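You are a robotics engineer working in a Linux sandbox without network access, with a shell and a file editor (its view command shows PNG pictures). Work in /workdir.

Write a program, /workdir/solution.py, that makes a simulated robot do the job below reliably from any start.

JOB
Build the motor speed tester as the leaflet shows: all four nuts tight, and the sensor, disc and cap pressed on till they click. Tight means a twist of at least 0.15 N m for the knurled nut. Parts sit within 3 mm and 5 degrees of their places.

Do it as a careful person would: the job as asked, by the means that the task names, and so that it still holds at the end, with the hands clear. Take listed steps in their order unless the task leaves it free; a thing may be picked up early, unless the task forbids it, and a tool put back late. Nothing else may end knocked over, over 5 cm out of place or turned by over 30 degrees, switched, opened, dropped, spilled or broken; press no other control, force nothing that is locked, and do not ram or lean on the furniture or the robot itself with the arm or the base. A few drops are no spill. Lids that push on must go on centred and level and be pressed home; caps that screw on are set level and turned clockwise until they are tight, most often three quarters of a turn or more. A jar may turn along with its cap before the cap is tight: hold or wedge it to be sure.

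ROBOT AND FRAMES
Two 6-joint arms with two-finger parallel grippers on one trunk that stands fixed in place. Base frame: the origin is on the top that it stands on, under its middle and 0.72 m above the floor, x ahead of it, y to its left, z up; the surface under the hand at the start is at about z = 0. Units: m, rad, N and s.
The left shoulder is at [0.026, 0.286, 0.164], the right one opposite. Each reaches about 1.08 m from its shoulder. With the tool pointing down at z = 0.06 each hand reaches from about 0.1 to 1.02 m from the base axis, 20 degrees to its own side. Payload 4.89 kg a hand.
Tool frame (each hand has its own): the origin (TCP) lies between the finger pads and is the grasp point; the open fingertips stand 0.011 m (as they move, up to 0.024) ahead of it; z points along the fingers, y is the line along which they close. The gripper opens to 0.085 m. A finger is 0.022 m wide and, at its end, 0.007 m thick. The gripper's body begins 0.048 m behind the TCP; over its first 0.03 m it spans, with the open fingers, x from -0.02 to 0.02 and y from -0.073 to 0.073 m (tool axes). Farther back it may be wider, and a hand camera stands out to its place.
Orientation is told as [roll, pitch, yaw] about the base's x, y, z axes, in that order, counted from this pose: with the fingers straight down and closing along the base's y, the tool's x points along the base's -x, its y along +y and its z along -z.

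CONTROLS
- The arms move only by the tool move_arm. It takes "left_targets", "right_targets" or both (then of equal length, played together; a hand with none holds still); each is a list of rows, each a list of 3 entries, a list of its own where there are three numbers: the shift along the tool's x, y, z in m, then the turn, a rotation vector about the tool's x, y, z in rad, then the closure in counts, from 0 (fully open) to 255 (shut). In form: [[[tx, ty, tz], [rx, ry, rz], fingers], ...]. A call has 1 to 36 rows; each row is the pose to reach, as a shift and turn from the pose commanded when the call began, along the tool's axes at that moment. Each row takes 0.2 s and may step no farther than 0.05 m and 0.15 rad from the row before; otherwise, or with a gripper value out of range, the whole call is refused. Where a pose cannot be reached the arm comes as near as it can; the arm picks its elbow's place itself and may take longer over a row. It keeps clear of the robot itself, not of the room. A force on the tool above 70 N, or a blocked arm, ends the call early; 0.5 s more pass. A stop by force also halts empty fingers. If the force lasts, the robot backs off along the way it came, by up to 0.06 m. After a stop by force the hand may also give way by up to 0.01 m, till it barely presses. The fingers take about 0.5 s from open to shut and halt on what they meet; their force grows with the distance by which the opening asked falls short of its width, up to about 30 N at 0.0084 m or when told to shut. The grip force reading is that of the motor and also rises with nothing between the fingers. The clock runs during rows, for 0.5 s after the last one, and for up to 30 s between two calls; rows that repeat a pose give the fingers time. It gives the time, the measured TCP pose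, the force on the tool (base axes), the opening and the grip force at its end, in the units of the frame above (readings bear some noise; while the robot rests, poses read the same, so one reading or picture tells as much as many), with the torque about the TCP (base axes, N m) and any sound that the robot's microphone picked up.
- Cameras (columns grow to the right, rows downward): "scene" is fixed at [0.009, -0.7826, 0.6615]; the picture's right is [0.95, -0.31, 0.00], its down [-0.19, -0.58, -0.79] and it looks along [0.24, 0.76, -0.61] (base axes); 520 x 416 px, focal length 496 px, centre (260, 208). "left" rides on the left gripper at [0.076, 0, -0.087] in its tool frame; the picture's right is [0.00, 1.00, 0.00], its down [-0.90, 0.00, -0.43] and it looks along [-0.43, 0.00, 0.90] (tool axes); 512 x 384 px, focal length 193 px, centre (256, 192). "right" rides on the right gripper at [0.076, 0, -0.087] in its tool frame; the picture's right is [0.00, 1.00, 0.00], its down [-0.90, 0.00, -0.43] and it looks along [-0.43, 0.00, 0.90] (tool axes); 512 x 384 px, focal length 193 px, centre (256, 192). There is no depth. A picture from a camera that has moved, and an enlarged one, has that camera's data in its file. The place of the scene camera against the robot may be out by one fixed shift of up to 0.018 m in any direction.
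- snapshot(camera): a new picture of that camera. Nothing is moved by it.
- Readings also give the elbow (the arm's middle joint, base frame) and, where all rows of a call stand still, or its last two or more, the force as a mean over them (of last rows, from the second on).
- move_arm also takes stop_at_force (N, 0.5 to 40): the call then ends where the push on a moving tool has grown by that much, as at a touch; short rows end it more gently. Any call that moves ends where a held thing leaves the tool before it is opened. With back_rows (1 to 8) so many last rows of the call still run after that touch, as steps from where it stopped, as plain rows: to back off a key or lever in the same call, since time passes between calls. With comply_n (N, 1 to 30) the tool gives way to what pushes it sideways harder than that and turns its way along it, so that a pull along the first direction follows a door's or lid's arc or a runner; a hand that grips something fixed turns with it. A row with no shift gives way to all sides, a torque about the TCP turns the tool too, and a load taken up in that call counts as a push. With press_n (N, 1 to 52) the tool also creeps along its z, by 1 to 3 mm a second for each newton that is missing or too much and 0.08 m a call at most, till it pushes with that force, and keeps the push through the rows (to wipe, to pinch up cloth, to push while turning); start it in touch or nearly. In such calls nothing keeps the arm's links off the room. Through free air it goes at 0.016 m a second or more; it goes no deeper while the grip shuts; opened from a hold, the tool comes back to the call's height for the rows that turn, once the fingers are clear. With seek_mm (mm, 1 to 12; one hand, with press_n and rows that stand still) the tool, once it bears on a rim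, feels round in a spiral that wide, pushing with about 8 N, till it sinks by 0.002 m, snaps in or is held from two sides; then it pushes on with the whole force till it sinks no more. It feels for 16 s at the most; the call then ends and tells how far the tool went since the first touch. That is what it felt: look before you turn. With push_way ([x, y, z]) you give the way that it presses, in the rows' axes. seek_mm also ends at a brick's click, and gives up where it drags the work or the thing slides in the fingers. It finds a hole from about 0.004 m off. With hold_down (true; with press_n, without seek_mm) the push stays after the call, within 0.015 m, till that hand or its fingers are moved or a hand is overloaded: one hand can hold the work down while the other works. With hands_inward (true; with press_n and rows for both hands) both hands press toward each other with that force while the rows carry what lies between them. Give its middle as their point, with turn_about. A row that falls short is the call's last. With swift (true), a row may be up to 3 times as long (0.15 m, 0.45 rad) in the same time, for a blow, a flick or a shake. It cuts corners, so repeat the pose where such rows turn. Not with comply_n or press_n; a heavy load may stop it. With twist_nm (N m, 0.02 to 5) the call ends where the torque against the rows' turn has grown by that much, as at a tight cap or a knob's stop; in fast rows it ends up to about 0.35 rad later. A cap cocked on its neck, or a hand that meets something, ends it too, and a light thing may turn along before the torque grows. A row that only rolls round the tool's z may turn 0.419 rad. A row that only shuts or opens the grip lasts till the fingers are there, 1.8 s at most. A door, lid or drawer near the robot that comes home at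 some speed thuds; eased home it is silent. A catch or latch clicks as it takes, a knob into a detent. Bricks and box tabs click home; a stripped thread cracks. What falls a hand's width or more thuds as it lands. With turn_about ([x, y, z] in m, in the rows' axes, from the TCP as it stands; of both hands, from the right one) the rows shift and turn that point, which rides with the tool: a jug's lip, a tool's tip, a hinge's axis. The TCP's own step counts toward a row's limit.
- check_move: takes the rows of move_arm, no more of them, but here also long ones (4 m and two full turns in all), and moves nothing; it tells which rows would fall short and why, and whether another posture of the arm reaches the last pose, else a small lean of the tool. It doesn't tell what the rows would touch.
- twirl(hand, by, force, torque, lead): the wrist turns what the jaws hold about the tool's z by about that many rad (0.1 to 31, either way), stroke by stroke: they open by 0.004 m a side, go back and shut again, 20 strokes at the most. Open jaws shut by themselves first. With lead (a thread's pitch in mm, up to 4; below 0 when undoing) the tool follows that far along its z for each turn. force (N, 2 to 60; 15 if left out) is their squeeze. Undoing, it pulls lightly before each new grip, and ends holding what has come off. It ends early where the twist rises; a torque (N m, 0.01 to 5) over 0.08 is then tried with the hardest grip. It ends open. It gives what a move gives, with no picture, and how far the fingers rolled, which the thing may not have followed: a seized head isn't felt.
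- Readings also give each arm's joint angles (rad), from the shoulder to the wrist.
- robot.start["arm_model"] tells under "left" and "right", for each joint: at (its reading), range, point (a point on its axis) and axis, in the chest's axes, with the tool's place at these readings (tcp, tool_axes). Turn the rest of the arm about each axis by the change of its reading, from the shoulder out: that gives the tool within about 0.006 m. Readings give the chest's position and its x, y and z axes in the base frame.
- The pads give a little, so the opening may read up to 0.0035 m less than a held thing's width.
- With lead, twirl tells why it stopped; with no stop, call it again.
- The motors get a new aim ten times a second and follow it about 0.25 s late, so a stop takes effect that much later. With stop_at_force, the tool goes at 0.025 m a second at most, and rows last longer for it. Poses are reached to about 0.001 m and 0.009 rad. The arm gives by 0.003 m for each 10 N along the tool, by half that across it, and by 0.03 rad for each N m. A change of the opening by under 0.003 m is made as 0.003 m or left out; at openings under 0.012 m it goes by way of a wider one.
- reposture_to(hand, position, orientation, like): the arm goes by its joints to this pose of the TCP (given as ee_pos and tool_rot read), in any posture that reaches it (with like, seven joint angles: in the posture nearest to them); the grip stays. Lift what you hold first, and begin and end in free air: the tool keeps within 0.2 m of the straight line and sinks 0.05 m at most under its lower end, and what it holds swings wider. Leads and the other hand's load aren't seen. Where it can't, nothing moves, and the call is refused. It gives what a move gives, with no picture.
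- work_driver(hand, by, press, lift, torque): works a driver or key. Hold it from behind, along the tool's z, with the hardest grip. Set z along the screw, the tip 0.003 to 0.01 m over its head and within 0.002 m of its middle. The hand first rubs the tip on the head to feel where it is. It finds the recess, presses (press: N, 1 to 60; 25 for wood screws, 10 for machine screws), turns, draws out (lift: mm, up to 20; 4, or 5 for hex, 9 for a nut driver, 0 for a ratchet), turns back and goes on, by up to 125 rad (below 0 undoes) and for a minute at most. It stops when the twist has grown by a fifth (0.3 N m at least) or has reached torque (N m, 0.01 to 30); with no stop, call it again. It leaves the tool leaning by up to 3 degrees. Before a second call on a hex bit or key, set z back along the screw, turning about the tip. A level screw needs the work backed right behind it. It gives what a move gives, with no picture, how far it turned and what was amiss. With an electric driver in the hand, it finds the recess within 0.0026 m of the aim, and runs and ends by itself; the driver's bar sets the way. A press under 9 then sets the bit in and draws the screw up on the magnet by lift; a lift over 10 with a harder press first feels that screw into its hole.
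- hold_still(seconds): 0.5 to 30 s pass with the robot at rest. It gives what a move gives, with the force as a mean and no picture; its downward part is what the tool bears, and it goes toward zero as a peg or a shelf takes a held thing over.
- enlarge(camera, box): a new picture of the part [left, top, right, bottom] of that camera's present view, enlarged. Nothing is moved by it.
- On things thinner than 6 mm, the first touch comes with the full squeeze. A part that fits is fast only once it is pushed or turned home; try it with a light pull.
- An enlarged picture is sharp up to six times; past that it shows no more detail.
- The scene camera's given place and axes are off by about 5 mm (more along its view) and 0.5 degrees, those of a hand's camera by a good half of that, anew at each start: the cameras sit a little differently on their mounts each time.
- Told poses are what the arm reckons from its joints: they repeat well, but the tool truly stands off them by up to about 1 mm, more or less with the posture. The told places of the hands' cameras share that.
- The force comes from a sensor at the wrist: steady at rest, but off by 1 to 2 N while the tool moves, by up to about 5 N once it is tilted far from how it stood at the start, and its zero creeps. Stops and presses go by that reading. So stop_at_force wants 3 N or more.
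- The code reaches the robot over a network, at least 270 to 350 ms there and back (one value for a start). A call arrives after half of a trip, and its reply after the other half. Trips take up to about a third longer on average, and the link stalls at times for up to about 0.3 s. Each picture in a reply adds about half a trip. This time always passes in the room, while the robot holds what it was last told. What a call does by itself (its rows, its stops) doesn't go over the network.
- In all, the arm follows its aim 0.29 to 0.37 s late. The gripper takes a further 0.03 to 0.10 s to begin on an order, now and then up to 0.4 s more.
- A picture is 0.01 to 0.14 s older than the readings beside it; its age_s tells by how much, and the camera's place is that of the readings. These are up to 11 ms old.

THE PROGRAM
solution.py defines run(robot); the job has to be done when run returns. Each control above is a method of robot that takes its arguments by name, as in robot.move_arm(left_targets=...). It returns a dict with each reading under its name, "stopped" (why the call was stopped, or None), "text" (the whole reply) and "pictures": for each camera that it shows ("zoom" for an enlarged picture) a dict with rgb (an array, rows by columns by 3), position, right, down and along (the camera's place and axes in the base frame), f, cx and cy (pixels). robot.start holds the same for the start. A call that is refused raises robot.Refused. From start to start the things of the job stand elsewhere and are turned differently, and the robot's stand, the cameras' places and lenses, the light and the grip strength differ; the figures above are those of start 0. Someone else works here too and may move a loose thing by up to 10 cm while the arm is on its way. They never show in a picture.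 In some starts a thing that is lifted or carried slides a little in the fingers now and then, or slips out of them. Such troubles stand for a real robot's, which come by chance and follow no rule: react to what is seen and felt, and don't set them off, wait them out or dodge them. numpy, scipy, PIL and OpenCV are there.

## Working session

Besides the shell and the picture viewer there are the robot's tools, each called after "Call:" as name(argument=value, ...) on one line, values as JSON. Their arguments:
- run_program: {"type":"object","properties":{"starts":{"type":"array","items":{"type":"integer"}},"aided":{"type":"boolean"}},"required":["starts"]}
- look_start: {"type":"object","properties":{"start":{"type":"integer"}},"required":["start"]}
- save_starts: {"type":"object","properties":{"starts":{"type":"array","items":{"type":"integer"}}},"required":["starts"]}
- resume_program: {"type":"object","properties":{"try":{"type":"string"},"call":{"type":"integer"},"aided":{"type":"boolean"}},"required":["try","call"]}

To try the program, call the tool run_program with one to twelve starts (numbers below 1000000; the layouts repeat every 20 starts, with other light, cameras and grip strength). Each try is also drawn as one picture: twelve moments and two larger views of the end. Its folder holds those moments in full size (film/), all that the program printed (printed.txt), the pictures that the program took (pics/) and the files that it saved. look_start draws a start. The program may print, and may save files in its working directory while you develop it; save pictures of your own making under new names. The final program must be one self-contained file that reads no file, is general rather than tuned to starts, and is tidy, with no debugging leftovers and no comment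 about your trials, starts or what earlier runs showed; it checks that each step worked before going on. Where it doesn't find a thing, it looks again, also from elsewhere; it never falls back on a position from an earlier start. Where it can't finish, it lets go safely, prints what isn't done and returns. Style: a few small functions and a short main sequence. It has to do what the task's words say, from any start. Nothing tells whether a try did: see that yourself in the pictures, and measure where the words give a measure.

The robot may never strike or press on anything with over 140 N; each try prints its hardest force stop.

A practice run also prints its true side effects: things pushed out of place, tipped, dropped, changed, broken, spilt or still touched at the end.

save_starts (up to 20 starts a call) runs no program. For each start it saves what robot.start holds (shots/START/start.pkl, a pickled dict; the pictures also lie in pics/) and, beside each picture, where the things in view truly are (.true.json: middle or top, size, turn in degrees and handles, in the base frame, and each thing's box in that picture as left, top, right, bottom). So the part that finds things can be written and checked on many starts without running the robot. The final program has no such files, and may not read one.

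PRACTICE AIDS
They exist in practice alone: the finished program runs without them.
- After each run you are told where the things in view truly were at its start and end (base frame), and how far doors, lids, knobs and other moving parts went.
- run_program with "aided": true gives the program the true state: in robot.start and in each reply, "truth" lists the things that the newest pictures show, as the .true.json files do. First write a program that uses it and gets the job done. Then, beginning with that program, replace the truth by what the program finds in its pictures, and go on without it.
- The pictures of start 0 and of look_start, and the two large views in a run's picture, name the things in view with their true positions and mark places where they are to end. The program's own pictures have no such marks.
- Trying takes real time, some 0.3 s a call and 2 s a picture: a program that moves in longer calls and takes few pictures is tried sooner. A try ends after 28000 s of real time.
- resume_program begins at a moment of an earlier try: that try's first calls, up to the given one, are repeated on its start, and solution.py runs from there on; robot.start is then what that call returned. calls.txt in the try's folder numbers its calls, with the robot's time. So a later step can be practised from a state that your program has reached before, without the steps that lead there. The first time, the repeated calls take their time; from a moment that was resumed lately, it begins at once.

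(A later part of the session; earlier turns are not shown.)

Call:
run_program(starts=[21,30])

```text
start 21: the program ran to its end; ended at 186 s after 81 calls; force stops 0; side effects: none; picture: runs/020_start21/film.png
truly, at the start (base frame, m): steel base middle [0.265, 0.457, 0.06], turned -16.0 degrees; square post middle [0.383, 0.703, 0.053], turned -121.0 degrees; square post middle [0.42, 0.68, 0.053], turned -121.0 degrees; square post middle [0.36, 0.665, 0.053], turned -121.0 degrees; square post middle [0.397, 0.642, 0.053], turned -121.0 degrees; top plate middle [0.474, 0.412, 0.019], turned 87.0 degrees; test motor middle [0.315, 0.205, 0.059], turned -12.0 degrees; speed sensor middle [0.261, 0.275, 0.01], turned 178.0 degrees; striped disc middle [0.349, 0.309, 0.009], turned -91.0 degrees; shaft cap middle [0.387, 0.209, 0.01], turned -166.0 degrees; knurled nut middle [0.19, 0.669, 0.007], turned -8.0 degrees; knurled nut middle [0.215, 0.766, 0.007], turned 110.0 degrees; knurled nut middle [0.218, 0.602, 0.007], turned 34.0 degrees; knurled nut middle [0.309, 0.564, 0.007], turned -15.0 degrees; fuse middle [0.455, 0.092, 0.016], turned -90.0 degrees; fuse middle [0.491, 0.092, 0.016], turned -90.0 degrees
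truly, at the end (base frame, m): steel base middle [0.319, 0.512, 0.06], turned -72.0 degrees; square post middle [0.383, 0.703, 0.053], turned -121.0 degrees; square post middle [0.42, 0.68, 0.053], turned -121.0 degrees; square post middle [0.36, 0.665, 0.053], turned -121.0 degrees; square post middle [0.397, 0.642, 0.053], turned -121.0 degrees; top plate middle [0.474, 0.412, 0.019], turned 87.0 degrees; test motor middle [0.315, 0.205, 0.059], turned -12.0 degrees; speed sensor middle [0.261, 0.275, 0.01], turned 178.0 degrees; striped disc middle [0.349, 0.309, 0.009], turned -91.0 degrees; shaft cap middle [0.387, 0.209, 0.01], turned -166.0 degrees; knurled nut middle [0.19, 0.669, 0.007], turned -8.0 degrees; knurled nut middle [0.215, 0.766, 0.007], turned 110.0 degrees; knurled nut middle [0.27, 0.651, 0.007], turned -12.0 degrees; knurled nut middle [0.39, 0.56, 0.007], turned 30.0 degrees; peg board middle [0.39, 0.673, 0.013], turned -121.0 degrees; plate rest middle [0.486, 0.442, 0.006], turned -82.0 degrees

start 30: the program ran to its end; ended at 162 s after 73 calls; force stops 0; side effects: none; picture: runs/020_start30/film.png
truly, at the start (base frame, m): steel base middle [0.316, 0.502, 0.06], turned 51.0 degrees; square post middle [0.352, 0.698, 0.053], turned -100.0 degrees; square post middle [0.395, 0.69, 0.053], turned -100.0 degrees; square post middle [0.344, 0.655, 0.053], turned -100.0 degrees; square post middle [0.387, 0.647, 0.053], turned -100.0 degrees; top plate middle [0.471, 0.444, 0.02], turned -91.0 degrees; test motor middle [0.234, 0.337, 0.059], turned 102.0 degrees; speed sensor middle [0.33, 0.205, 0.01], turned 88.0 degrees; striped disc middle [0.436, 0.257, 0.009], turned -15.0 degrees; knurled nut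 middle [0.22, 0.709, 0.007], turned -135.0 degrees; knurled nut middle [0.493, 0.673, 0.007], turned -6.0 degrees; knurled nut middle [0.227, 0.817, 0.007], turned 132.0 degrees; knurled nut middle [0.17, 0.515, 0.007], turned 180.0 degrees; fuse middle [0.491, 0.092, 0.016], turned -90.0 degrees; fuse middle [0.455, 0.092, 0.016], turned -90.0 degrees; control board leaflet middle [0.626, -0.09, 0.133], turned -90.0 degrees
truly, at the end (base frame, m): steel base middle [0.36, 0.482, 0.06], turned 83.0 degrees; square post middle [0.352, 0.698, 0.053], turned -100.0 degrees; square post middle [0.395, 0.69, 0.053], turned -100.0 degrees; square post middle [0.344, 0.655, 0.053], turned -100.0 degrees; square post middle [0.387, 0.647, 0.053], turned -100.0 degrees; top plate middle [0.471, 0.444, 0.02], turned -91.0 degrees; test motor middle [0.36, 0.334, 0.059], turned 180.0 degrees; speed sensor middle [0.33, 0.205, 0.01], turned 88.0 degrees; striped disc middle [0.436, 0.257, 0.009], turned -15.0 degrees; knurled nut middle [0.22, 0.709, 0.007], turned -135.0 degrees; knurled nut middle [0.493, 0.673, 0.007], turned -6.0 degrees; knurled nut middle [0.227, 0.817, 0.007], turned 132.0 degrees; knurled nut middle [0.17, 0.515, 0.007], turned 180.0 degrees; plate rest middle [0.471, 0.444, 0.006], turned -91.0 degrees; speed tester leaflet middle [0.63, 0.537, 0.133], turned -93.0 degrees; peg board middle [0.37, 0.673, 0.013], turned -100.0 degrees
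```

```bash
cd /workdir && ls && wc -l src/* && cat build.sh
```

```text
ba.py
build.sh
cal27.pkl
cal7.pkl
dat.py
dev.py
ed.py
grid.py
lg.py
lib.py
lib0.py
main.py
map.py
metro.py
mont.py
ortho0.py
pics
runs
see.py
shots
side.py
solution.py
src
src_v0
src_v1
src_v2
start0
t1.py
t10.py
t11.py
t12.py
t13.py
t14.py
t15.py
t16.py
t2.py
t20.py
t21.py
t22.py
t23.py
t24.py
t25.py
t26.py
t27.py
t28.py
t29.py
t3.py
t30.py
t31.py
t4.py
t5.py
t6.py
t7.py
t8.py
t9.py
tab.py
tab2.py
x_drag.py
x_reach.py
x_servo.py
   75 src/a_geom.py
  168 src/b_shapes.py
  307 src/c_vision.py
  154 src/d_arm.py
  191 src/e_bench.py
  216 src/f_hold.py
  240 src/g_build.py
 1351 total
#!/bin/sh
# [STOP=k] ./build.sh [final | RUN CALL (embed that state for resume_program)] ; STOP=k ends before step k
cd /workdir
if [ "$1" = final ]; then cat src/*.py | grep -v 'robot.note(' > solution.py; else cat src/*.py dev.py > solution.py; fi
if [ -n "$2" ]; then echo "_RESUME=($2,'$(base64 -w0 runs/$1/state_$2.z)')" >> solution.py; fi
if [ -n "$STOP" ]; then echo "_STOP=$STOP" >> solution.py; fi
if [ -n "$EXTRA" ]; then cat $EXTRA >> solution.py; fi
python3 -c "import solution"
```

```bash
cd /workdir && cat src/f_hold.py src/g_build.py
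```

```text
# ---------------------------------------------------------------- taking hold and putting down

@dataclass
class Grip:
    """The hand's pose in a part's own axes, the width between the pads and the opening before."""
    pose: np.ndarray
    width: float
    opening: float


HOLDS = {  # where the fingertips meet, and the widths at even turns round the part
    BASE: ((-0.08, 0, 0.045), [0.006] * 2),
    POST: ((0, 0, 0.068), [0.015] * 4),
    PLATE: ((0, 0, 0.001), [0.058] * 2),
    NUT: ((0, 0, 0.003), [0.022] * 24),
    MOTOR: ((0, -0.001, 0.089), [0.008, 0.010] * 2),
    SENSOR: ((0, 0, 0.009), [0.028, 0.022] * 2),
    DISC: ((0, 0, 0.0055), [0.025] * 24),
    CAP: ((0, 0, 0.003), [0.026] * 24),
}
LEANS = 0, 0.25, -0.25, 0.45, -0.45, 0.65, -0.65, 0.85, -0.85


def grips(shape, lean=0.0):
    """The ways to hold a part. A leaning hand takes it with the lower corner of its pads."""
    tips, widths = HOLDS[shape]
    for (k, width), room in product(enumerate(widths), (0.014, 0.008)):
        corner = raised(pose(*tips, 2 * PI * k / len(widths), lean), 0.002 * abs(lean))
        yield Grip(corner @ pose(-0.007 * np.sign(lean), 0, tip_length(width)), width, width + room)


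def strain(bench, H, opening, but=None):
    """How awkward a pose of the hand is; infinite where it can't be taken."""
    if not all(bench.allows(H @ pose(z=back)) for back in (0, 0.06, 0.12)):
        return np.inf
    hands = [Thing(gripper(round(1000 * opening)), H @ pose(z=back)) for back in (0, 0.04, 0.08)]
    room = gap(hands, bench.things(but))
    if room < 0.001 or moved(H, hands[0].shape.skin)[:, 2].min() < -0.002:
        return np.inf
    return 0.01 / room + 0.1 * bench.arm.posture(H)[1] ** 2


def clutter(view, H, opening):
    """How much there is to be seen where the fingers would come down."""
    ys = opening / 2 + np.arange(0.001, 0.017, 0.001)
    spots = np.array(list(product(np.arange(-0.013, 0.014, 0.001), np.r_[-ys, ys], [-0.02])))
    return np.linalg.norm(lookup(view.field, view.pixels(moved(H, spots))[None]), axis=2).mean()


def ranked_grips(bench, part, lean=0.0):
    """The grips by which the part can be taken from where it lies, the easiest first."""
    options = [(strain(bench, part.pose @ grip.pose, grip.opening, part)
                + 8 * clutter(bench.view, part.pose @ grip.pose, grip.opening)
                + 0.006 / (grip.opening - grip.width), grip) for grip in grips(part.shape, lean)]
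    return [grip for cost, grip in sorted(options, key=lambda option: option[0]) if cost < np.inf]


def grasp(bench, part, grip):
    """Close the fingers on a part, after a last look at it."""
    arm = bench.arm
    arm.opening = grip.opening
    bench.go(part.pose @ grip.pose @ pose(z=0.12))
    arm.straight(part.pose @ grip.pose @ pose(z=0.045))
    seen = bench.spot(part, (0.003, 0.003, 0, 0, 0, part.shape.play[5] / 4))
    if not seen:
        raise Failed(f"the {part.shape.name} is no longer there")
    H = seen.pose @ grip.pose
    arm.straight(H @ pose(z=0.035))
    if not arm.straight(H, stop_at_force=6) and step_to(H, arm.hand)[2] > 0.002:
        raise Failed("something is in the fingers' way")
    arm.set_fingers(0)
    if abs(arm.read("opening") - grip.width) > 0.003:
        raise Failed(f"the fingers did not close on the {part.shape.name}")
    x, _, z = step_to(arm.hand, H)[:3]
    return Thing(part.shape, pose(x, 0, z) @ inv(grip.pose), pivot=grip.pose)


def pick(bench, part, grip):
    arm = bench.arm
    bench.held = grasp(bench, part, grip)
    bench.loose.remove(part)
    H = arm.aim
    arm.straight(raised(H, 0.025), stop_at_force=15)
    if not arm.straight(H @ pose(z=0.08) if tilt_of(H) < 0.1 else raised(H @ pose(z=0.05), 0.025)):
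        raise Failed(f"the {part.shape.name} did not come along")


def measure_held(bench):
    """See how the part sits in the fingers, and whether it has slid along them."""
    hand = bench.arm.hand
    part = bench.load(hand)[0]
    views, turn = [bench.look(part)], min(0.02, part.shape.period)
    if part.shape in (POST, SENSOR):  # between the pads, their size does not tell their depth
        seen = measure(part, views, (0.004, 0.002, 0, 0, 0, turn))
        if seen.score < SEEN or step_to(part.pose @ part.pivot, seen.pose @ part.pivot)[0] < -0.0022:
            seen = measure(part, views, (0.0001, 0.002, 0.012, 0, 0, turn))
    else:
        seen = measure(part, views, (0.004, 0.003, 0.008, 0, 0.05 * (part.shape.radius > 0.04), turn))
    if seen.score < SEEN:
        raise Failed(f"the {part.shape.name} does not sit well in the fingers")
    bench.held.pose = inv(hand) @ seen.pose


def let_go(bench):
    """Open the fingers a little and draw back."""
    bench.held = None
    bench.arm.set_fingers(bench.arm.read("opening") + 0.008)
    bench.arm.straight(bench.arm.aim @ pose(z=0.06), stop_at_force=20)


def free_places(bench, shape, near):
    """Places within easy reach where a part would stand well clear of everything, nearest first."""
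    places = np.array(list(product(np.arange(0.15, 0.56, 0.015), bench.middle + np.arange(-0.4, 0.4, 0.015))))
    room = np.minimum(bench.survey.room(places) - shape.radius, 0.035)
    easy = np.linalg.norm(places - bench.arm.shoulder[:2], axis=1) > 0.28 + shape.radius
    cost = np.linalg.norm(places - near[:2, 3], axis=1) - 20 * room
    for k in np.argsort(cost):
        if easy[k] and room[k] > 0.01:
            yield places[k]


def put_down(bench, keep_free=()):
    """Set the held part down on a free place."""
    arm, shape = bench.arm, bench.held.shape
    for place in free_places(bench, shape, arm.aim):
        hands = [pose(*place, 0, yaw) @ inv(bench.held.pose) for yaw in TURNS[::3]]
        if gap(bench.load(hands[0]), [*bench.things(), *keep_free]) > 0.025:
            strains = [strain(bench, H, arm.read("opening") + 0.008) for H in hands]
            H = hands[np.argmin(strains)]
            if min(strains) < np.inf and gap(bench.load(H), bench.things()) > 0.025:
                break
    else:
        raise Failed(f"there is no room to put the {shape.name} down")
    bench.go(raised(H, 0.04))
    arm.straight(raised(H, -0.005), stop_at_force=4)
    if arm.hand[2, 3] - H[2, 3] > 0.015:
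        raise Failed(f"something lies under the {shape.name}")
    foot = bench.load(arm.hand)[0].pose
    let_go(bench)
    bench.loose.insert(0, Thing(shape, pose(*foot[:2, 3], 0, yaw_of(foot))))


def move_aside(bench, part, keep_free=()):
    """Take a part from an awkward place, with the hand leaning as far as it must, to an easy one."""
    for lean in LEANS:
        for grip in ranked_grips(bench, part, lean):
            pick(bench, part, grip)
            return put_down(bench, keep_free)
    raise Failed(f"the {part.shape.name} can't be reached")


# ---------------------------------------------------------------- making room to work

def stud_reach(bench, base, studs=STUDS):
    """How far the nearest of these studs is from the arm's own axis, with the base at this pose."""
    return np.hypot(*(moved(base, rim(studs, 0) / 1000) - bench.arm.shoulder)[:, :2].T).min()


def swing(bench, base, way):
    """Poses of the base as it turns about its far end, until its near end is in easy reach."""
    path = [base.pose]
    while stud_reach(bench, path[-1], STUDS[:2]) < 0.262 and len(path) < 45:
        path.append(path[-1] @ pose(0.08, yaw=0.045 * way) @ pose(-0.08))
    return path


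def stud_grips(bench, base, path):
    """The low grips on a near stud that the hand can keep all along this path."""
    fixed = [thing for thing in bench.things(but=base) if thing.shape.height > 0.04]
    for lean, side in product(LEANS[3:], (0.025, -0.025)):
        for grip in grips(BASE, lean):
            grip.pose = pose(y=side) @ grip.pose
            hands = [Thing(gripper(20), P @ grip.pose) for P in path[::-3]]
            if (strain(bench, base.pose @ grip.pose, grip.opening) < np.inf
                    and all(bench.arm.reaches(hand.pose) for hand in hands) and gap(hands, fixed) > 0.005):
                yield grip


def draw_out(bench, base):
    """Swing the base's near end out to where the hand can stand upright over it."""
    base.pose = min((base.pose, base.pose @ pose(yaw=PI)), key=lambda P: stud_reach(bench, P, STUDS[:2]))
    plans = []
    for path in swing(bench, base, 1), swing(bench, base, -1):
        swept = [Thing(BASE, P) for P in path[:0:-3]]
        in_way = [thing for thing in bench.things(but=base) if gap(swept, [thing]) < 0.012]
        grip = next(stud_grips(bench, base, path), None)
        if grip and all(thing.shape in (NUT, MOTOR, SENSOR, DISC, CAP) for thing in in_way):
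            plans.append((len(path) + 8 * len(in_way), path, swept, in_way, grip))
    if not plans:
        raise Failed("there is no room to draw the base out")
    _, path, swept, in_way, grip = min(plans, key=lambda plan: plan[0])
    bench.robot.note("DRAG", base, len(path), Thing(BASE, path[-1]), Thing(BASE, grip.pose), *in_way)
    for part in in_way:
        move_aside(bench, bench.find([part]), swept)
    hold = grasp(bench, base, grip)
    bench.arm.follow([bench.arm.aim @ hold.pose @ inv(path[0]) @ P @ inv(hold.pose) for P in path])
    end = bench.arm.hand @ hold.pose
    base.pose = pose(*end[:2, 3], 0, yaw_of(end))
    let_go(bench)


def make_room(bench):
    """Clear the sweep of the arm's shoulder, and bring the base within easy reach."""
    outmost = pose(0.24, bench.middle - bench.arm.sign * 0.35, 0.3)
    for _ in range(4):
        motors = [part for part in bench.loose if part.shape is MOTOR]
        if not bench.arm.swings_clear(outmost, motors):
            move_aside(bench, bench.find(motors))
        elif len(bench.tester) == 1 and stud_reach(bench, bench.deck().pose) < 0.245:
            draw_out(bench, bench.deck())
        else:
            return
        bench.take_stock()
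    raise Failed("the base stays too near the arm")


# ---------------------------------------------------------------- building

@dataclass(eq=False)
class Step:
    """A part, the part that takes it, its seat there, and how deep it goes in.

    Proud is how far above its seat it comes to rest before it is screwed or pressed home.
    """
    shape: Shape
    host: Shape
    seat: np.ndarray
    ways_round: int
    depth: float
    proud: float = 0.0


POST_STEPS = [Step(POST, BASE, pose(x / 1000, y / 1000, 0.014), 4, 0.106, 0.001) for x, y in STUDS]
STEPS = (POST_STEPS + [Step(PLATE, BASE, pose(z=0.104), 2, 0.016)]
         + [Step(NUT, BASE, pose(x / 1000, y / 1000, 0.112), 24, 0.008, 0.0055) for x, y in STUDS]
         + [Step(MOTOR, PLATE, pose(z=-0.061), 1, 0.076),
            Step(SENSOR, PLATE, pose(-0.039, 0, 0.001), 2, 0.007, 0.002),
            Step(DISC, MOTOR, pose(z=0.086), 1, 0.032, 0.002),
            Step(CAP, DISC, pose(z=0.018), 24, 0.014, 0.002)])
ATTEMPTS = 7


def seats(bench, step):
    """The poses in which the step's part may end."""
    host = next(thing for thing in bench.tester if thing.shape is step.host)
    return [host.pose @ step.seat @ pose(yaw=2 * PI * k / step.ways_round) for k in range(step.ways_round)]


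def nearest_seat(bench, step, P):
    return min(seats(bench, step), key=lambda seat: abs(yaw_of(inv(seat) @ P)))


def height(bench, step):
    """How far the held part is above its seat."""
    return (bench.load(bench.arm.hand)[0].pose - seats(bench, step)[0])[2, 3]


def easiest_seat(bench, step, hand, width):
    """The seat that is easiest to serve with the hand so placed on the part, or None."""
    options = [(strain(bench, seat @ hand, width + 0.008), seat) for seat in seats(bench, step)]
    cost, seat = min(options, key=lambda option: option[0])
    return seat if cost < np.inf else None


def fetch(bench, step):
    """Take up the step's part in such a way that it can go on its seat."""
    for _ in range(2):
        part = bench.find(bench.guesses(step.shape))
        for grip in ranked_grips(bench, part):
            if easiest_seat(bench, step, grip.pose, grip.width) is not None:
                return pick(bench, part, grip)
        move_aside(bench, part)
    raise Failed(f"the {step.shape.name} can't be brought to its seat")


def line_up(bench, step):
    """Bring the held part just over its seat, going by fresh pictures of both."""
    def over_seat(height):
        return raised(nearest_seat(bench, step, seat) @ inv(bench.held.pose), step.depth + height)

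    seat = easiest_seat(bench, step, inv(bench.held.pose), bench.arm.read("opening"))
    if seat is None:
        raise Failed(f"the {step.shape.name} can't be brought to its seat")
    H = over_seat(0.03)
    if step.shape.radius > 0.04:
        H = max((H @ pose(y=aside) for aside in (0.085, -0.085)),
                key=lambda P: bench.allows(P) * bench.clearance(P))
    bench.go(H)
    bench.follow_tester()
    measure_held(bench)
    if apart(H, over_seat(0)) > 0.01:
        bench.arm.straight(over_seat(0.03))
    bench.arm.straight(over_seat(0.005))


def lower(bench, step):
    """Lower the part on to its seat, feeling for the hole wherever it catches."""
    arm = bench.arm
    for _ in range(4):
        arm.straight(raised(arm.aim, -height(bench, step) - 0.004), stop_at_force=8)
        before = height(bench, step)
        bench.robot.note("LEFT", step.shape.name, (1000 * step_to(nearest_seat(bench, step, bench.load(arm.hand)[0].pose), bench.load(arm.hand)[0].pose)).round(1))
        if before < step.proud + 0.0025:
            return
        arm.press(15, seek_mm=4)
        bench.robot.note("SOUGHT", step.shape.name, (1000 * step_to(nearest_seat(bench, step, bench.load(arm.hand)[0].pose), bench.load(arm.hand)[0].pose)).round(1))
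        if before - height(bench, step) < 0.001:
            measure_held(bench)
    raise Failed(f"the {step.shape.name} does not go in")


def tighten(bench, step):
    """Run the nut down its stud until it is both down and tight."""
    arm = bench.arm
    for _ in range(6):
        arm.hear(bench.robot.twirl(hand=arm.side, by=31, torque=0.25, lead=1.0))
        bench.robot.note("TWIRLED", height(bench, step) * 1000, arm.reply["stopped"])
        if "twist" in (arm.reply["stopped"] or "") and height(bench, step) < 0.0025:
            return
        arm.straight(pose(*seats(bench, step)[0][:2, 3], arm.aim[2, 3], yaw_of(arm.aim)))
    raise Failed("the nut does not come tight")


def click_home(bench, step):
    """Press the held part on until it clicks."""
    arm = bench.arm
    for force in 35, 50:
        arm.press(force)
        bench.robot.note("PRESSED", step.shape.name, height(bench, step) * 1000, arm.sounds)
        if re.search("snap|click", " ".join(arm.sounds)):
            return
    raise Failed(f"the {step.shape.name} did not click")


def look_at_seat(bench, step):
    """The step's part as it is seen on its seat, or None."""
    shape = step.shape
    bench.tester.append(Thing(shape, seats(bench, step)[0]))
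    try:
        part = bench.inspect(bench.tester[-1], (0.004, 0.004, 0.008 * (shape is not NUT), 0, 0, shape.play[5]))
        if not part or part.score < 0.65:
            return None
        if shape is not PLATE:
            bench.follow_tester()
        return part
    finally:
        bench.tester.pop()


def take_at_seat(bench, step):
    """Take hold of the part again if it is on its seat already, and turn it square."""
    part = look_at_seat(bench, step)
    for grip in ranked_grips(bench, part) if part else []:
        bench.held = grasp(bench, part, grip)
        seat = nearest_seat(bench, step, part.pose)
        if abs(yaw_of(inv(seat) @ part.pose)) > 0.03 and step.ways_round < 24:
            bench.arm.straight(raised(seat, height(bench, step)) @ inv(bench.held.pose))
        return True
    return False


def confirm(bench, step, foot):
    """See that the part, let go of at this pose, sits in its place; then count it to the tester."""
    part = look_at_seat(bench, step)
    if not part:
        raise Failed(f"the {step.shape.name} is not on its seat")
    seat = nearest_seat(bench, step, foot)
    miss = step_to(seat, part.pose)
    askew = wrap(miss[5], step.shape.period) if step.shape.period else 0
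    bench.robot.note("CONFIRM", step.shape.name, (miss[:3] * 1000).round(1), np.degrees(askew).round(1))
    if np.hypot(*miss[:2]) > 0.0027 or abs(miss[2]) > 0.003 or abs(askew) > 0.055:
        raise Failed(f"the {step.shape.name} does not sit true")
    bench.tester.append(Thing(step.shape, seat @ pose(*miss[:2], 0, askew)))
    bench.arm.sounds.clear()


def turned_posts(bench):
    """The steps whose posts no longer stand square, before the plate covers them."""
    bench.go(bench.viewpoint(bench.deck()))
    bench.follow_tester()
    for step in POST_STEPS:
        seat = seats(bench, step)[0]
        post = min(bench.tester, key=lambda thing: apart(thing.pose, seat))
        seen = bench.spot(post, (0.003, 0.003, 0, 0, 0, 0.7))
        if not seen or abs(wrap(yaw_of(inv(seat) @ seen.pose), PI / 2)) > 0.07:
            bench.tester.remove(post)
            return [step]
    return []


def fit(bench, step, again):
    """Take the step's part, set it on its seat, make it fast, and see that it sits there."""
    if bench.held or not (again and take_at_seat(bench, step)):
        if not bench.held:
            fetch(bench, step)
        line_up(bench, step)
        bench.arm.sounds.clear()
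    lower(bench, step)
    foot = bench.load(bench.arm.hand)[0].pose
    if step.shape is NUT:
        tighten(bench, step)
    if step.shape in (SENSOR, DISC, CAP):
        click_home(bench, step)
    let_go(bench)
    confirm(bench, step, foot)


def back_off(bench):
    """Draw the hand back, letting go of whatever does not come along."""
    arm = bench.arm
    with suppress(Failed):
        if bench.held and arm.read("opening") > 0.003:
            if arm.straight(raised(arm.aim, 0.04), stop_at_force=12):
                return
    let_go(bench)


def get_ready(bench, mishaps):
    """Know how things stand. After a mishap, draw back and look round anew."""
    if mishaps:
        back_off(bench)
    if mishaps or not bench.survey:
        bench.idle.stand_aside()
        bench.take_stock()
    if bench.held and mishaps % 2 == 0:
        put_down(bench)
    if not bench.held:
        make_room(bench)


def withdraw(bench):
    """Put down what the hand still holds, and lift the hand clear."""
    with suppress(Failed, bench.robot.Refused):
        back_off(bench)
        if bench.held:
            put_down(bench)
        bench.arm.straight(raised(bench.arm.aim, max(0, 0.28 - bench.arm.aim[2, 3])))


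def run(robot):
    bench, todo, begun, mishaps = Bench(robot), list(STEPS), [], 0
    while todo and mishaps < ATTEMPTS and len(begun) < 3 * len(STEPS):
        try:
            get_ready(bench, mishaps)
            if todo[0].shape is PLATE and not bench.held:
                todo[:0] = turned_posts(bench)
            begun.append(todo[0])
            fit(bench, todo[0], again=begun.count(todo[0]) > 1)
            todo, mishaps = todo[1:], 0
        except (Failed, robot.Refused) as trouble:
            print(f"While at the {todo[0].shape.name}: {trouble}.")
            mishaps += 1
    withdraw(bench)
    print("Not fitted: " + ", ".join(step.shape.name for step in todo) if todo else "The tester is built.")
```

```bash
cd /workdir && cat src/a_geom.py src/b_shapes.py src/d_arm.py
```

```text
"""Build the motor speed tester: posts, top plate, nuts, motor, sensor, disc and cap.

One arm does the work while the other stands aside. Every part is found by laying its known
outline over the hand camera's pictures, is measured again in the fingers, and is then set
down by feel. Poses are 4 x 4 matrices in the base frame. A part's origin is the middle of
its foot; the hand's is the TCP, with z pointing up the fingers and y along their closing.
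"""
import re
from contextlib import suppress
from dataclasses import dataclass, field, replace
from functools import cache, partial
from itertools import product

import cv2
import numpy as np
from scipy.spatial import ConvexHull
from scipy.spatial.transform import Rotation

PI = np.pi


class Failed(Exception):
    """A step did not work."""


# ---------------------------------------------------------------- poses

def pose(x=0.0, y=0.0, z=0.0, yaw=0.0, pitch=0.0, roll=0.0):
    T = np.eye(4)
    T[:3, :3] = Rotation.from_euler("xyz", [roll, pitch, yaw]).as_matrix()
    T[:3, 3] = x, y, z
    return T


def nudge(step):
    """The pose made of a shift (first three) and a rotation vector (last three)."""
    T = np.eye(4)
    T[:3, :3] = cv2.Rodrigues(np.array(step[3:6], float))[0]
    T[:3, 3] = step[:3]
    return T


def step_to(A, B):
    """The shift and rotation vector from pose A to pose B, in the axes of A."""
    T = inv(A) @ B
    return np.r_[T[:3, 3], Rotation.from_matrix(T[:3, :3]).as_rotvec()]


def inv(T):
    return np.linalg.inv(T)


def moved(T, points):
    return np.asarray(points) @ T[:3, :3].T + T[:3, 3]


def raised(T, dz):
    return pose(z=dz) @ T


def yaw_of(T):
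    return np.arctan2(T[1, 0] - T[0, 1], T[0, 0] + T[1, 1])


def tilt_of(T):
    return np.arccos(min(1.0, T[2, 2]))


def wrap(angle, period=2 * PI):
    return (angle + period / 2) % period - period / 2


def apart(A, B):
    """The level distance between two poses."""
    return np.hypot(*(A[:2, 3] - B[:2, 3]))


# ---------------------------------------------------------------- shapes (drawn in mm)

def ring(radius, x=0, y=0, sides=32):
    angles = np.linspace(0, 2 * PI, sides, endpoint=False)
    return [x, y] + radius / np.cos(PI / sides) * np.c_[np.cos(angles), np.sin(angles)]


def oblong(half_x, half_y, x=0, y=0):
    return [x, y] + np.array([(-1, -1), (1, -1), (1, 1), (-1, 1)]) * [half_x, half_y]


def wrapped(*outlines):
    points = np.vstack(outlines)
    return points[ConvexHull(points).vertices]


def rim(outline, z):
    return np.c_[outline, np.full(len(outline), z)]


def prism(outline, low, high):
    return np.r_[rim(outline, low), rim(outline, high)]


def dotted(loops, spacing):
    """Points along the given closed outlines, and the outline's direction at each."""
    points, ways = [np.zeros((0, 3))], [np.zeros((0, 3))]
    for a, b in [line for loop in loops for line in zip(loop, np.roll(loop, -1, 0))]:
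        length = np.linalg.norm(b - a)
        count = max(1, round(length / spacing))
        points.append(np.linspace(a, b, 2 * count + 1)[1::2])
        ways.append(np.tile((b - a) / length, (count, 1)))
    return np.vstack(points) / 1000, np.vstack(ways)


class Shape:
    """Convex blocks that fill a thing, and the closed outlines that a picture shows of it.

    The outlines repeat after a turn by the period. The key is the detail that does not.
    The tint is a strong hue and the height at which it shows. Of a smooth thing only the silhouette counts.
    """

    def __init__(self, name, blocks, outlines=(), spacing=3, period=0.0, key=(), tint=None,
                 smooth=False, leans=False):
        self.name, self.period, self.tint, self.smooth = name, period, tint, smooth
        hulls = [ConvexHull(block) for block in blocks]
        self.blocks = [hull.points[hull.vertices] / 1000 for hull in hulls]
        self.walls = [np.unique(hull.equations.round(5), axis=0) / [1, 1, 1, 1000] for hull in hulls]
        facets = np.vstack([hull.points[hull.simplices] for hull in hulls])
        skin = np.vstack([dotted(facets, 5)[0], *self.blocks])
        self.skin = skin[np.unique((skin / 0.003).round(), axis=0, return_index=True)[1]]
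        self.radius = np.hypot(*skin[:, :2].T).max()
        self.height = skin[:, 2].max()
        self.play = (0.006, 0.006, 0.012 * leans, 0.03 * leans, 0.1 * leans,
                     min(period / 2, 0.006 / self.radius))
        self.edges, self.ways = dotted(outlines, spacing)
        self.key = dotted(key, 0.5)

    def distance(self, points):
        """How far points (in the shape's own axes) lie outside it, at the least."""
        return np.min([(points @ w[:, :3].T + w[:, 3]).max(-1) for w in self.walls], axis=0)


@dataclass(eq=False)
class Thing:
    shape: Shape
    pose: np.ndarray
    score: float = 0.0
    pivot: np.ndarray = field(default_factory=pose)

    def gap(self, other):
        rough = apart(self.pose, other.pose) - self.shape.radius - other.shape.radius
        if rough > 0.03 + 0.2 * (tilt_of(self.pose) + tilt_of(other.pose)):
            return 0.03
        T = inv(self.pose) @ other.pose
        return min(0.03, self.shape.distance(moved(T, other.shape.skin)).min(),
                   other.shape.distance(moved(inv(T), self.shape.skin)).min())

    def hides(self, points, eye):
        """Which of the points this thing hides from the eye."""
        points, eye = moved(inv(self.pose), points), moved(inv(self.pose), eye)
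        hidden = np.zeros(len(points), bool)
        for walls in self.shape.walls:
            start = points @ walls[:, :3].T + walls[:, 3] + 0.0003
            rise = (eye - points) @ walls[:, :3].T + 1e-12
            enter = np.where(rise < 0, -start / rise, 0).max(1)
            leave = np.where(rise > 0, -start / rise, 1).min(1)
            hidden |= (np.maximum(enter, 0) < leave) & (leave < 1)
        return hidden


def gap(these, those):
    return min([a.gap(b) for a in these for b in those], default=0.03)


def stripe(index):
    angles = (index + 0.75) * PI / 12 + np.array([-1, -1, 1, 1]) * 0.0675
    return np.c_[np.cos(angles), np.sin(angles)] * np.array([33, 44.25, 44.25, 33])[:, None]


STUDS = [(x, y) for x in (-80, 80) for y in (-25, 25)]
PEGS = [(x, y) for x in (-22, 22) for y in (-22, 22)]
PLATE_RIM = np.array([(94, 37), (66, 37), (66, 29), (-66, 29), (-66, 37), (-94, 37)])
FLANGE = wrapped(ring(19.9), ring(5.3, 0, 23.5, 16), ring(5.3, 0, -23.5, 16))

BASE = Shape("base",
             [prism(oblong(100, 42), 0, 13)] + [prism(ring(3, *p, 8), 13, 119) for p in STUDS],
             [rim(oblong(99.9, 41.9), 13)] + [rim(ring(2, *p, 12), 120) for p in STUDS],
             spacing=5, period=PI)
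POST = Shape("post", [prism(oblong(7.5, 7.5), 0, 90)],
             [rim(oblong(7.35, 7.35), 90), rim(ring(3.75, sides=16), 90)], spacing=1.5, period=PI / 2)
BOARD = Shape("peg board", [prism(oblong(40, 40), 0, 8), prism(oblong(25, 25), 8, 26)],
              [rim(oblong(40, 40), 8)], period=PI / 2)
WALL = Shape("wall", [prism(oblong(10, 210, 228), 0, 500)])
PLATE = Shape("top plate",
              [prism(oblong(66, 29), 0, 8), prism(oblong(14, 37, 80), 0, 8),
               prism(oblong(14, 37, -80), 0, 8), prism(oblong(2, 26), 8, 15)],
              [rim(np.r_[PLATE_RIM, -PLATE_RIM], 8), rim(ring(19), 8)]
              + [rim(ring(3.55, *p, 12), 8) for p in STUDS],
              spacing=4, period=PI, key=[rim(oblong(4.3, 10.3, -39), 8)], leans=True)
NUT = Shape("nut", [prism(ring(11, sides=16), 0, 14)],
            [rim(ring(10.25), 14), rim(ring(3.3, sides=16), 14)], tint=(47, 0.014))
MOTOR = Shape("motor",
              [prism(ring(18, sides=16), 0, 69), prism(FLANGE, 69, 74),
               prism(ring(7.75, sides=12), 74, 86), prism(ring(5, sides=12), 86, 117)],
              [rim(FLANGE, 74.2), rim(ring(2.4, 0, 23.5, 12), 74.2), rim(ring(2.4, 0, -23.5, 12), 74.2),
               rim(ring(7.85, sides=24), 86.2)], period=PI,
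              key=[rim([(-3.8, 3), (3.8, 3)], 117.6)], tint=(42, 0.08))
SENSOR = Shape("sensor", [prism(oblong(11, 14), 7, 19), prism(oblong(4, 10), 0, 7)],
               [rim(oblong(11, 14), 19), rim(oblong(3, 3, 0, 5), 20), rim(oblong(3, 3, 0, -5), 20)],
               spacing=2, period=PI, tint=(145, 0.019))
DISC = Shape("disc", [prism(ring(46, sides=24), 0, 3.7), prism(ring(12.5, sides=16), 3.7, 18)],
             [rim(stripe(k), 3.7) for k in range(24)], spacing=6, period=PI / 12,
             key=[rim([(-3.8, 3.45), (3.8, 3.45)], 18), rim(np.minimum(ring(5.35), [9, 3.45]), 18)])
CAP = Shape("cap", [prism(ring(12.9), 0.5, 18.3)], [rim(ring(12.9), 18.3), rim(ring(12.9), 0.5)],
            tint=(0, 0.018), smooth=True)
LEAFLET = Shape("leaflet",
                [np.array([(x, y, z) for y in (-210, 210) for x, z in ((0, 0), (193, 265), (193, 0))])],
                [np.array([(0, -210, 0), (0, 210, 0), (193, 210, 265), (193, -210, 265)])], spacing=10)


COLUMN = Shape("arm's foot", [prism(ring(76, sides=16), 0, 25), prism(ring(62, sides=16), 25, 235)])
HOUSING = Shape("arm's shoulder",
                [np.r_[prism(ring(66, sides=12), 0, 165), prism(ring(35, sides=12), 0, 205)]])
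UPPER_ARM = Shape("upper arm", [prism(ring(52, sides=8), z, z + 100) for z in range(0, 400, 100)])


def tip_length(opening):
    """How far the fingertips stand ahead of the TCP."""
    return 0.057 * np.sqrt(1 - (opening / 0.114 - 0.104) ** 2) - 0.0329


@cache
def gripper(opening):
    """The hand's shape at an opening given in mm."""
    w, tip = opening / 2, -1000 * tip_length(opening / 1000)
    finger = [[(11, w, tip), (11, w + 7.5, tip), (11, w + 13, tip + 7), (11, w + 13, tip + 38),
               (11, w, tip + 38)],
              [(14, w + 8, tip + 20), (14, w + 14, tip + 20), (20, w + 34, tip + 45), (20, w, tip + 38),
               (20, 63 + w / 3, 65 + w * 0.7), (20, 30, 105), (20, 12, 60)]]
    blocks = [np.r_[np.multiply(part, [1, side, 1]), np.multiply(part, [-1, side, 1])]
              for part in finger for side in (-1, 1)]
    return Shape("hand", blocks + [
        prism(oblong(20, 30), 49, 103), prism(oblong(37, 30), 75, 103),
        prism(ring(46, sides=12), 103, 300),
        prism(oblong(13, 18, 43), 85, 125), prism(oblong(31, 14, -68), 84, 120)])


# ---------------------------------------------------------------- the arm

FULL_OPENING = 0.085
TO_TOOL = np.array([-1, 1, -1, -1, 1, -1])
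JITTER = np.diag([0.0003] * 3 + [0.003] * 3) ** 2


class Arm:
    """One arm, moved to absolute poses of its hand."""

    def __init__(self, robot, side):
        self.robot, self.side = robot, side
        self.sign = 1 if side == "right" else -1
        self.shoulder = np.add(robot.start["chest position"],
                               robot.start["arm_model"][side]["point"][0])
        self.reply, self.sounds, self.opening = robot.start, [], FULL_OPENING
        self.aim, self.doubt = self.hand, JITTER

    def read(self, name):
        return self.reply[f"{self.side}_{name}"]

    @property
    def hand(self):
        return pose(*self.read("ee_pos"), *self.read("tool_rot")[::-1])

    def posture(self, H):
        """The arm's heading, its wrist's roll and its upper arm's lean; None out of reach."""
        wrist = moved(H, [0, 0, 0.242]) - self.shoulder
        if np.hypot(*wrist[:2]) < 0.15:
            return None
        heading = (np.arctan2(wrist[1], wrist[0])
                   - self.sign * np.arcsin(0.134 / np.hypot(*wrist[:2])))
        across = np.array([-np.sin(heading), np.cos(heading), 0])
        ahead = np.cross(across, H[:3, 2])
        ahead /= np.linalg.norm(ahead)
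        roll = np.arctan2(-ahead @ H[:3, 1], ahead @ H[:3, 0])
        fold = wrist - 0.1 * ahead - 0.134 * self.sign * across
        span = np.linalg.norm(fold)
        if not 0.15 < span < 0.8:
            return None
        lean = (np.arctan2(fold @ np.cross(across, [0, 0, 1]), fold[2])
                - np.arccos((0.425 ** 2 + span ** 2 - 0.392 ** 2) / (2 * 0.425 * span)))
        return heading, roll, lean

    def body(self, H):
        """The arm's foot, its shoulder, which swings low over the table, and its upper arm."""
        heading, _, lean = self.posture(H)
        joint = pose(*self.shoulder, heading)
        return [Thing(COLUMN, pose(*self.shoulder[:2])),
                Thing(HOUSING, joint @ pose(roll=-self.sign * PI / 2)),
                Thing(UPPER_ARM, joint @ pose(y=0.134 * self.sign, pitch=lean))]

    def reaches(self, H):
        """Whether the arm takes this pose without meeting a stop or itself."""
        posture = self.posture(H)
        return (posture is not None and abs(posture[1]) < 2.8 and posture[2] > -0.88
                and gap([Thing(gripper(40), H)], self.body(H)) > 0.022)

    def swings_clear(self, H, things):
        """Whether the shoulder passes all these things as the arm swings outward to H."""
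        for thing in things:
            if apart(thing.pose, pose(*self.shoulder)) < 0.22 + thing.shape.radius:
                x, y, z = (moved(thing.pose, thing.shape.skin) - [*self.shoulder[:2], 0]).T
                radius = np.maximum(np.hypot(x, y), 0.07)
                limits = self.sign * np.arctan2(y, x) - np.arccos(0.07 / radius)
                if np.any((radius < 0.215) & (z > 0.085) & (limits > self.sign * self.posture(H)[0])):
                    return False
        return True

    def route(self, A, B):
        """Poses from A to B: straight, but wide of the shoulder and of the wrist's stop."""
        def spell(H):
            x, y, z = H[:3, 3] - self.shoulder
            heading, roll, _ = self.posture(H) or (np.arctan2(y, x), 0, 0)
            yaw = heading + roll + wrap(yaw_of(H) - heading - roll)
            lean = Rotation.from_matrix((H @ pose(yaw=-yaw))[:3, :3]).as_rotvec()
            return np.r_[x, y, z, lean, yaw]

        line = np.linspace(spell(A), spell(B), 400)
        radius = np.hypot(line[:, 0], line[:, 1])
        wide = np.minimum(np.linspace(radius[0], radius[-1], 400), 0.3)
        line[:, :2] *= np.maximum(1, wide / radius)[:, None]
        steps = np.diff(line, axis=0)
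        cost = np.maximum(np.linalg.norm(steps[:, :3], axis=1) / 0.044,
                          np.linalg.norm(steps[:, 3:], axis=1) / 0.13).cumsum()
        marks = np.linspace(0, cost[-1], int(cost[-1]) + 2)[1:]
        return [pose(*self.shoulder) @ nudge(p) @ pose(yaw=p[6])
                for p in line[1 + np.searchsorted(cost, marks)]]

    def rows(self, path):
        closure = int(round(255 * (1 - self.opening / FULL_OPENING)))
        steps = [step_to(self.aim, H) * TO_TOOL for H in path]
        return {f"{self.side}_targets": [[list(s[:3]), list(s[3:]), closure] for s in steps]}

    def hear(self, reply, wanted=None):
        """Take in a reply, and reckon from it the pose that the arm now aims at."""
        self.reply = reply
        self.sounds += re.findall("heard: (.*)", reply["text"])
        if "left the tool" in (reply["stopped"] or ""):
            self.aim, self.doubt = self.hand, JITTER
            raise Failed("the part slipped out of the fingers")
        if wanted is None or np.any(abs(step_to(wanted, self.hand)) > [0.003] * 3 + [0.03] * 3):
            self.aim, self.doubt = self.hand, JITTER
            return False
        back = inv(wanted) @ self.aim
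        carry = np.kron(np.eye(2), back[:3, :3])
        carry[:3, 3:] = np.cross(back[:3, 3], back[:3, :3], axis=0)
        doubt = carry @ self.doubt @ carry.T + 0.01 * JITTER
        gain = doubt @ inv(doubt + JITTER)
        self.aim, self.doubt = wanted @ nudge(gain @ step_to(wanted, self.hand)), doubt - gain @ doubt
        return True

    def follow(self, path, **options):
        """Play a path; tell whether it ran to its end."""
        while path:
            part, path = path[:30], path[30:]
            reply = self.robot.move_arm(**self.rows(part + part[-1:]), **options)
            if not self.hear(reply, None if reply["stopped"] else part[-1]):
                return False
        return True

    def press(self, force, **options):
        """Push along the fingers with this force."""
        self.hear(self.robot.move_arm(**self.rows([self.aim] * 4), press_n=force, **options))

    def straight(self, H, row=0.04, **options):
        step = step_to(self.aim, H)
        count = int(max(np.linalg.norm(step[:3]) / row, np.linalg.norm(step[3:]) / 0.135)) + 1
        path = [self.aim @ nudge(step * k / count) for k in range(1, count + 1)]
        return self.follow(path, **options)

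    def set_fingers(self, opening):
        self.opening = min(opening, FULL_OPENING)
        self.follow([self.aim])

    def travel(self, H, height):
        """Go to H by way of the given height."""
        top = max(height, H[2, 3])
        corners = [self.aim, raised(self.aim, max(0, top - self.aim[2, 3])),
                   raised(H, top - H[2, 3]), H]
        path = [P for A, B in zip(corners, corners[1:]) if abs(step_to(A, B)).max() > 1e-4
                for P in self.route(A, B)]
        if not self.follow(path) and (self.reply["stopped"] or apart(self.aim, H) > 0.03):
            raise Failed("the arm did not get there")

    def stand_aside(self):
        """Draw the hand in and swing it out to the arm's own side."""
        rest = pose(*self.shoulder[:2], 0.35, -1.4 * self.sign) @ pose(0.485 - 0.065 * self.sign)
        if apart(self.aim, rest) > 0.02:
            way = self.aim[:2, 3] - self.shoulder[:2]
            self.travel(pose(*self.shoulder[:2] + 0.42 * way / np.hypot(*way), 0.35), 0.35)
            self.travel(rest, 0.35)
```

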